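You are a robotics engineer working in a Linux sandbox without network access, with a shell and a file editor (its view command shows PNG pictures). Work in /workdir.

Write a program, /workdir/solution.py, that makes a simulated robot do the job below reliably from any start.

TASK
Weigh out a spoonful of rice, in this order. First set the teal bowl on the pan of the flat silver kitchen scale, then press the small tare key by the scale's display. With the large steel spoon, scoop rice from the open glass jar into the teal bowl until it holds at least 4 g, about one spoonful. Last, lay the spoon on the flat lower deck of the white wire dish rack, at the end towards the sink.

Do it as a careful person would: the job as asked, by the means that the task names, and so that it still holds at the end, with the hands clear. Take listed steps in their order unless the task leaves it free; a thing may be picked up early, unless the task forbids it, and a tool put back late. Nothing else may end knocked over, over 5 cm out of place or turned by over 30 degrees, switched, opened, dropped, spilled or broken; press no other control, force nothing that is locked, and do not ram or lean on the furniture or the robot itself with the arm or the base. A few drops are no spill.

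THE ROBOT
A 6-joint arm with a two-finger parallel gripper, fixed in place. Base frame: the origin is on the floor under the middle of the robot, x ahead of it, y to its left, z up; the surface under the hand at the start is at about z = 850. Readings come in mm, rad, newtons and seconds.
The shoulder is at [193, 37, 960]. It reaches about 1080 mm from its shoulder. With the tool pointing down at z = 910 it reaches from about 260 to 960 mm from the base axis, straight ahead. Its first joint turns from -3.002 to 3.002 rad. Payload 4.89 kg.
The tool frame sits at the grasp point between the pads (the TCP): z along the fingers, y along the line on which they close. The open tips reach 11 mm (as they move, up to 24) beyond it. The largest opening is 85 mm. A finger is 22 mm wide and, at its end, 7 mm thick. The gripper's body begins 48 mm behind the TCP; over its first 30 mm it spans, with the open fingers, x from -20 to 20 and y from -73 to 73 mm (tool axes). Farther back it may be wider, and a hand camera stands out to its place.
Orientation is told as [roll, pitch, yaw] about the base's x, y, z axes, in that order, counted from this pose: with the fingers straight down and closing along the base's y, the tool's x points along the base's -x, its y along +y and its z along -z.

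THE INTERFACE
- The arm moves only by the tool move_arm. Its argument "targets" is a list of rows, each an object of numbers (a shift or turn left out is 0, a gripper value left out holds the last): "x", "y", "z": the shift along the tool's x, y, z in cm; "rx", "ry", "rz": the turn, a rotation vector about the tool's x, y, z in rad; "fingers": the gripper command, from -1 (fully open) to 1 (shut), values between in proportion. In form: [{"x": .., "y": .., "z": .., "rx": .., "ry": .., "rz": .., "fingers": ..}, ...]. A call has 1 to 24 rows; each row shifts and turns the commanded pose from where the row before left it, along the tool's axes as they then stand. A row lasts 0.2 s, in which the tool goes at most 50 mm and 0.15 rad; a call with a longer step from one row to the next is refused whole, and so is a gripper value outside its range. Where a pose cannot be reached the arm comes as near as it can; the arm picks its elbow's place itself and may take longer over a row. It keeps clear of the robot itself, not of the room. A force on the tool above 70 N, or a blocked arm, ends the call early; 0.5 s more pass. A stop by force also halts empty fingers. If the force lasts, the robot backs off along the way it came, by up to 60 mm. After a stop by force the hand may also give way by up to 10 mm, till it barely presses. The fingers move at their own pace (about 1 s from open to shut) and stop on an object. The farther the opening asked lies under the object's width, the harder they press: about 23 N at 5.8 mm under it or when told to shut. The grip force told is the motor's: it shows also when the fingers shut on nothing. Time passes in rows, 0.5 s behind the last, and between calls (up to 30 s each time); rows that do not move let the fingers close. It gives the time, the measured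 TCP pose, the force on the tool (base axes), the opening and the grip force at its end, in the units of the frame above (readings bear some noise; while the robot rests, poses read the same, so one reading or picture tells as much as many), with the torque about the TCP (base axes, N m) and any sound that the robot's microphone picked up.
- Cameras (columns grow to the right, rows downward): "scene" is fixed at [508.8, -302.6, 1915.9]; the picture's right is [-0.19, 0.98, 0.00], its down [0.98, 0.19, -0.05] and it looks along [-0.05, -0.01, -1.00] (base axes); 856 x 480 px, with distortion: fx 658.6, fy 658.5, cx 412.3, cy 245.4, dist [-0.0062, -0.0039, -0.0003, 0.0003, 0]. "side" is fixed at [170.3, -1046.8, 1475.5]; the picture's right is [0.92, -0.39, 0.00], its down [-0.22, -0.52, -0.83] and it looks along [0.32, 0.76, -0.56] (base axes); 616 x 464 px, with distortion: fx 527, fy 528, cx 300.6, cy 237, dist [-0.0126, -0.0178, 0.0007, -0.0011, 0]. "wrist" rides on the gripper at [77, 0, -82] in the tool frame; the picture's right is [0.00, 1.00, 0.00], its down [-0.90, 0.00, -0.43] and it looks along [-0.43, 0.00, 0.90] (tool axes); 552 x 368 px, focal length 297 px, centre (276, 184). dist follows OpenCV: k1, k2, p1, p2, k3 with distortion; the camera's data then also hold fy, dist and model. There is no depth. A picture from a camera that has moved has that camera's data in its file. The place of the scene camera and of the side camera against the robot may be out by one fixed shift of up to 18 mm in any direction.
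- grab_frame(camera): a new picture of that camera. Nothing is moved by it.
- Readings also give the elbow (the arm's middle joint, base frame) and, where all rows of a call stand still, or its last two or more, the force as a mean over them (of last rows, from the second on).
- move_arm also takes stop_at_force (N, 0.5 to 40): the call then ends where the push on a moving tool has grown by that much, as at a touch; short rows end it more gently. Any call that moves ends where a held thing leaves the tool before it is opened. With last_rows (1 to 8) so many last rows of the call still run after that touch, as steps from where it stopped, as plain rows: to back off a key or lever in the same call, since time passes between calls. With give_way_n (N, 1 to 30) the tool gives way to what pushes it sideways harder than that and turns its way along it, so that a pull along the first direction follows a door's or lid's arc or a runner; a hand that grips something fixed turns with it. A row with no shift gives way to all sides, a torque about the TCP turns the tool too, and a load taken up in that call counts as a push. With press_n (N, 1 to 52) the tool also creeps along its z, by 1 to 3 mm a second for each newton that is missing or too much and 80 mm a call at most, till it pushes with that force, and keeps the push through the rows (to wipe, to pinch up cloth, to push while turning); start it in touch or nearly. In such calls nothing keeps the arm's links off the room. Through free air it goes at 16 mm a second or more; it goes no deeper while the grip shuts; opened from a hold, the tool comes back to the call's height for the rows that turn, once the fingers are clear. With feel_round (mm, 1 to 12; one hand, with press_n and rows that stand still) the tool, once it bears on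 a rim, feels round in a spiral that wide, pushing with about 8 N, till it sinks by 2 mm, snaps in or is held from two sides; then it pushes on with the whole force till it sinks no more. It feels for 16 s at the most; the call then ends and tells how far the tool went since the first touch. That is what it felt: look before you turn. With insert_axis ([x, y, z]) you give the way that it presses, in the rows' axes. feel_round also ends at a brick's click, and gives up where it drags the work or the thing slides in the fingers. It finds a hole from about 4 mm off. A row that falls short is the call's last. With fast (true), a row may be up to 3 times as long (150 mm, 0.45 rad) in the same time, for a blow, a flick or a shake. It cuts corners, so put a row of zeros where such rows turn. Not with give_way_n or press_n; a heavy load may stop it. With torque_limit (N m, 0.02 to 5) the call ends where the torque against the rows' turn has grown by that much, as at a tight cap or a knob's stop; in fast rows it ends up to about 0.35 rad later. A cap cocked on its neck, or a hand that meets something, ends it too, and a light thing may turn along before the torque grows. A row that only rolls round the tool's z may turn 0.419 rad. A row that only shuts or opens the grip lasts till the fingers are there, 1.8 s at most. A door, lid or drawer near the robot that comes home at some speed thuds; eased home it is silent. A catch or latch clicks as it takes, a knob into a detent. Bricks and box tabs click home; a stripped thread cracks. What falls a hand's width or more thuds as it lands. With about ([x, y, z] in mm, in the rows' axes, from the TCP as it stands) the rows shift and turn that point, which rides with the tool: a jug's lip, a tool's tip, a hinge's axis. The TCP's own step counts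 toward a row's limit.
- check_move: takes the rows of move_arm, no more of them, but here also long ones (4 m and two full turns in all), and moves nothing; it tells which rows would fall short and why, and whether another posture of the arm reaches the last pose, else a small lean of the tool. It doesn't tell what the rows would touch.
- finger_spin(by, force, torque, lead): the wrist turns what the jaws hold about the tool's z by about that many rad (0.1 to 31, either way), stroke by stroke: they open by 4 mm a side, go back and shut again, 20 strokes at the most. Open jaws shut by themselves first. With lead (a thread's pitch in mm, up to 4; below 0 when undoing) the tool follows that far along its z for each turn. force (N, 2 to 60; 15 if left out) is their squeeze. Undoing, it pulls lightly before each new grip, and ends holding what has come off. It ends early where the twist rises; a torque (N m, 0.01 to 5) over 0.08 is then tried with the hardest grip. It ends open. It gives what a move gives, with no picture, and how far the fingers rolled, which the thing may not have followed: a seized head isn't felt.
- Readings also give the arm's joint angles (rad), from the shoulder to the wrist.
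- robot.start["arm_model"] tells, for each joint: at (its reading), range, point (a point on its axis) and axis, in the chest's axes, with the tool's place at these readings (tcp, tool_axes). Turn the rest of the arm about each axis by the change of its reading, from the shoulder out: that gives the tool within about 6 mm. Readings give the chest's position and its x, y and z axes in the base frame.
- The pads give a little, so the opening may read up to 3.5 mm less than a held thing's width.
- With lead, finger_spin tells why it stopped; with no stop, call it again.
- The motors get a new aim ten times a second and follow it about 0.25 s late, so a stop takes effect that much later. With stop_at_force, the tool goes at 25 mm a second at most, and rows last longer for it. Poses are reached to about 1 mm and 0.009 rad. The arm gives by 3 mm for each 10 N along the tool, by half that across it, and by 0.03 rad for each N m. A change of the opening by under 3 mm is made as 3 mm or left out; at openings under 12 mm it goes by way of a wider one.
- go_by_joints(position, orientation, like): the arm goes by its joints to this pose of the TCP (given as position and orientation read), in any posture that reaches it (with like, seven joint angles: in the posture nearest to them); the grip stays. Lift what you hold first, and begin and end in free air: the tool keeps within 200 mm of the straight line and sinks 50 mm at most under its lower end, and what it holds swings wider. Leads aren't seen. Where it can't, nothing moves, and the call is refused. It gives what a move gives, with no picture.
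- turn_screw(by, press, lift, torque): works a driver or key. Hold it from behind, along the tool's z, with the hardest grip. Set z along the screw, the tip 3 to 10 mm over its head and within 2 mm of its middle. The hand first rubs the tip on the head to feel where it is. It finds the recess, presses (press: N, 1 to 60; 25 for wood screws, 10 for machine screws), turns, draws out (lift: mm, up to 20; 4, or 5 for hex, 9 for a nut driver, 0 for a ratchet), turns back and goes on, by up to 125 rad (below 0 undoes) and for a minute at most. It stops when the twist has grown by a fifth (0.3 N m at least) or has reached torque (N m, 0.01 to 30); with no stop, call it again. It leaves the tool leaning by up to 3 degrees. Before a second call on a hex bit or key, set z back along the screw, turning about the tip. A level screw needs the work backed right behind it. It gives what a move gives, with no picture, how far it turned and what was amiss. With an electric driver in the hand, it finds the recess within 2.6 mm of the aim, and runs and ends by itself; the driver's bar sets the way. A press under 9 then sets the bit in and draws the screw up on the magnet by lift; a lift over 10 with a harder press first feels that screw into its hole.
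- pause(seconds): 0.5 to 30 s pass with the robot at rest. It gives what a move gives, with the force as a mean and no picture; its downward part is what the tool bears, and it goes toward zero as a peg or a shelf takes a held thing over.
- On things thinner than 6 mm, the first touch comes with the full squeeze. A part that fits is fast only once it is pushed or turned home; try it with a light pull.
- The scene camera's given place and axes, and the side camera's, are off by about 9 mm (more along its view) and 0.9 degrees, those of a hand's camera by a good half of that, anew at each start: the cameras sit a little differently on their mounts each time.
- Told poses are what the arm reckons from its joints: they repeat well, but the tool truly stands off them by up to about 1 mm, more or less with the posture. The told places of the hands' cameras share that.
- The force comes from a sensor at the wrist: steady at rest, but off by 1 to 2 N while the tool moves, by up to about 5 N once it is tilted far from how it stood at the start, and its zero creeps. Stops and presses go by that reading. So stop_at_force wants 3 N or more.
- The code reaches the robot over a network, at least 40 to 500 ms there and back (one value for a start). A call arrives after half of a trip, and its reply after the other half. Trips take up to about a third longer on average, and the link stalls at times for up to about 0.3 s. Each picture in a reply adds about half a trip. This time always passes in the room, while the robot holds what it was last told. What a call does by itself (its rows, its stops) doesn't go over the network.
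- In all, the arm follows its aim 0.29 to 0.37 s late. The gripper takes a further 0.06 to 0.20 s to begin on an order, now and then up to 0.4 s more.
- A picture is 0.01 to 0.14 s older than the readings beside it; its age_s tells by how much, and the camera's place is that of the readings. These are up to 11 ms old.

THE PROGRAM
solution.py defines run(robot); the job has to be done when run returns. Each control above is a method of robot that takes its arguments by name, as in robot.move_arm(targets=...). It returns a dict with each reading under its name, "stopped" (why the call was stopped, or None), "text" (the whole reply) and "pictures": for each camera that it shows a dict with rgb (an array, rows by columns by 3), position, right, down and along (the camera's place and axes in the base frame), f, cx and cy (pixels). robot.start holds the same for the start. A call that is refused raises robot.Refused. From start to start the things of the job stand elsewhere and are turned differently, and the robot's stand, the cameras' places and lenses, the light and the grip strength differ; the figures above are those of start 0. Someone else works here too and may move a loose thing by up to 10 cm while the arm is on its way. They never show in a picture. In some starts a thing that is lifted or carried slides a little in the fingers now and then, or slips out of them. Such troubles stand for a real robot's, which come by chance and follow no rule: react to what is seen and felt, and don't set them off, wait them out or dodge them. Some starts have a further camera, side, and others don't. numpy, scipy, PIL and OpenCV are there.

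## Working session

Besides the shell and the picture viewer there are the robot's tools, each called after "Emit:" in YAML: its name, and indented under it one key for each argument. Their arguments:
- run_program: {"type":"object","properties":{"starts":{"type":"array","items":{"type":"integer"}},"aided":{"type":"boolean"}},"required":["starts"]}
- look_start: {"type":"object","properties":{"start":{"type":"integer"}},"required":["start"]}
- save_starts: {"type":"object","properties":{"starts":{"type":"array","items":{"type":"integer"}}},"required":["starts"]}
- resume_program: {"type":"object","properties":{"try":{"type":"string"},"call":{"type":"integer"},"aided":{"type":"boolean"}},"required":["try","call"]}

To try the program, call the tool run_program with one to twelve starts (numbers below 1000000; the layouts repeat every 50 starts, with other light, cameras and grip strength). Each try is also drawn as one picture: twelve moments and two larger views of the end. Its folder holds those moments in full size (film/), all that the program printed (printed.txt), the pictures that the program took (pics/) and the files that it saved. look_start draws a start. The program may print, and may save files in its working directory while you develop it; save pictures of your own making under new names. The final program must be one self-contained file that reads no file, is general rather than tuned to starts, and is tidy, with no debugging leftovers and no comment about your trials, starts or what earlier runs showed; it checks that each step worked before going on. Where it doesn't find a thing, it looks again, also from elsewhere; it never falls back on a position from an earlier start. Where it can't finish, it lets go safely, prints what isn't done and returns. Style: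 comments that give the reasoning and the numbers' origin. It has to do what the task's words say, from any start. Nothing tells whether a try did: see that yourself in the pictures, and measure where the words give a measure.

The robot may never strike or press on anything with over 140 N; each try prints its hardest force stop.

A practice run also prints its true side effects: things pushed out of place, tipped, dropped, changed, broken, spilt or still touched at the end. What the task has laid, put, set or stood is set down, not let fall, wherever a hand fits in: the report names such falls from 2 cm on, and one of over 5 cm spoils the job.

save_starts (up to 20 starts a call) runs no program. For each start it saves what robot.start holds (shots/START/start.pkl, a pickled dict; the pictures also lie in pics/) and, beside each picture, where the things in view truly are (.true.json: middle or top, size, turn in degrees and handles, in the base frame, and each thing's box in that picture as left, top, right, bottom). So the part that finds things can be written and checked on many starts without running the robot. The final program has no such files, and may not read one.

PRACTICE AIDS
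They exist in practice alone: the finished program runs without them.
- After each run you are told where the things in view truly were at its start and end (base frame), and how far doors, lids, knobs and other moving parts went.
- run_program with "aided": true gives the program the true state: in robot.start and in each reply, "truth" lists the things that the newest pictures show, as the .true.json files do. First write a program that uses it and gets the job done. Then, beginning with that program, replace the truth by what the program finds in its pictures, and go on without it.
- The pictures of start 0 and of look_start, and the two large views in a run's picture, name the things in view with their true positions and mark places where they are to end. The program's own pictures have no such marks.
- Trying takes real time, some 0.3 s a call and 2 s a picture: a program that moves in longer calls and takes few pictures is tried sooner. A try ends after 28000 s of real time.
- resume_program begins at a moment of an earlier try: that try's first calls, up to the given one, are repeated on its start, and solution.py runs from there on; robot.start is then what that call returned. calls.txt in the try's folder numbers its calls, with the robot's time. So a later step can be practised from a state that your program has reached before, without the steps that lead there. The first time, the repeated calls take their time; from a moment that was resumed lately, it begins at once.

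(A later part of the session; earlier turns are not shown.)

View /workdir/dev/m1.png

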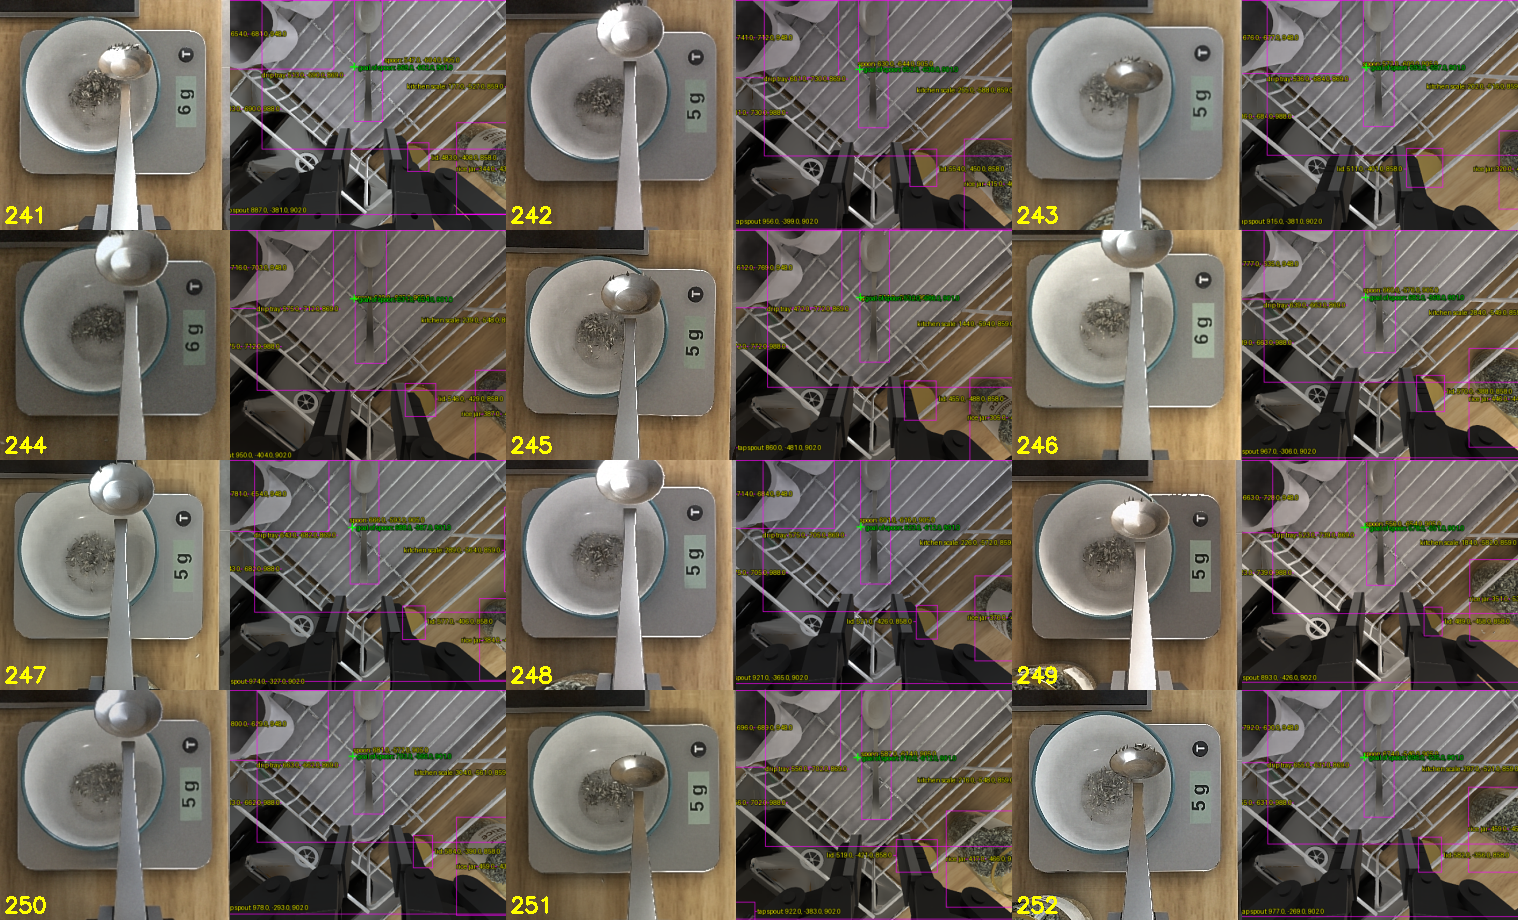

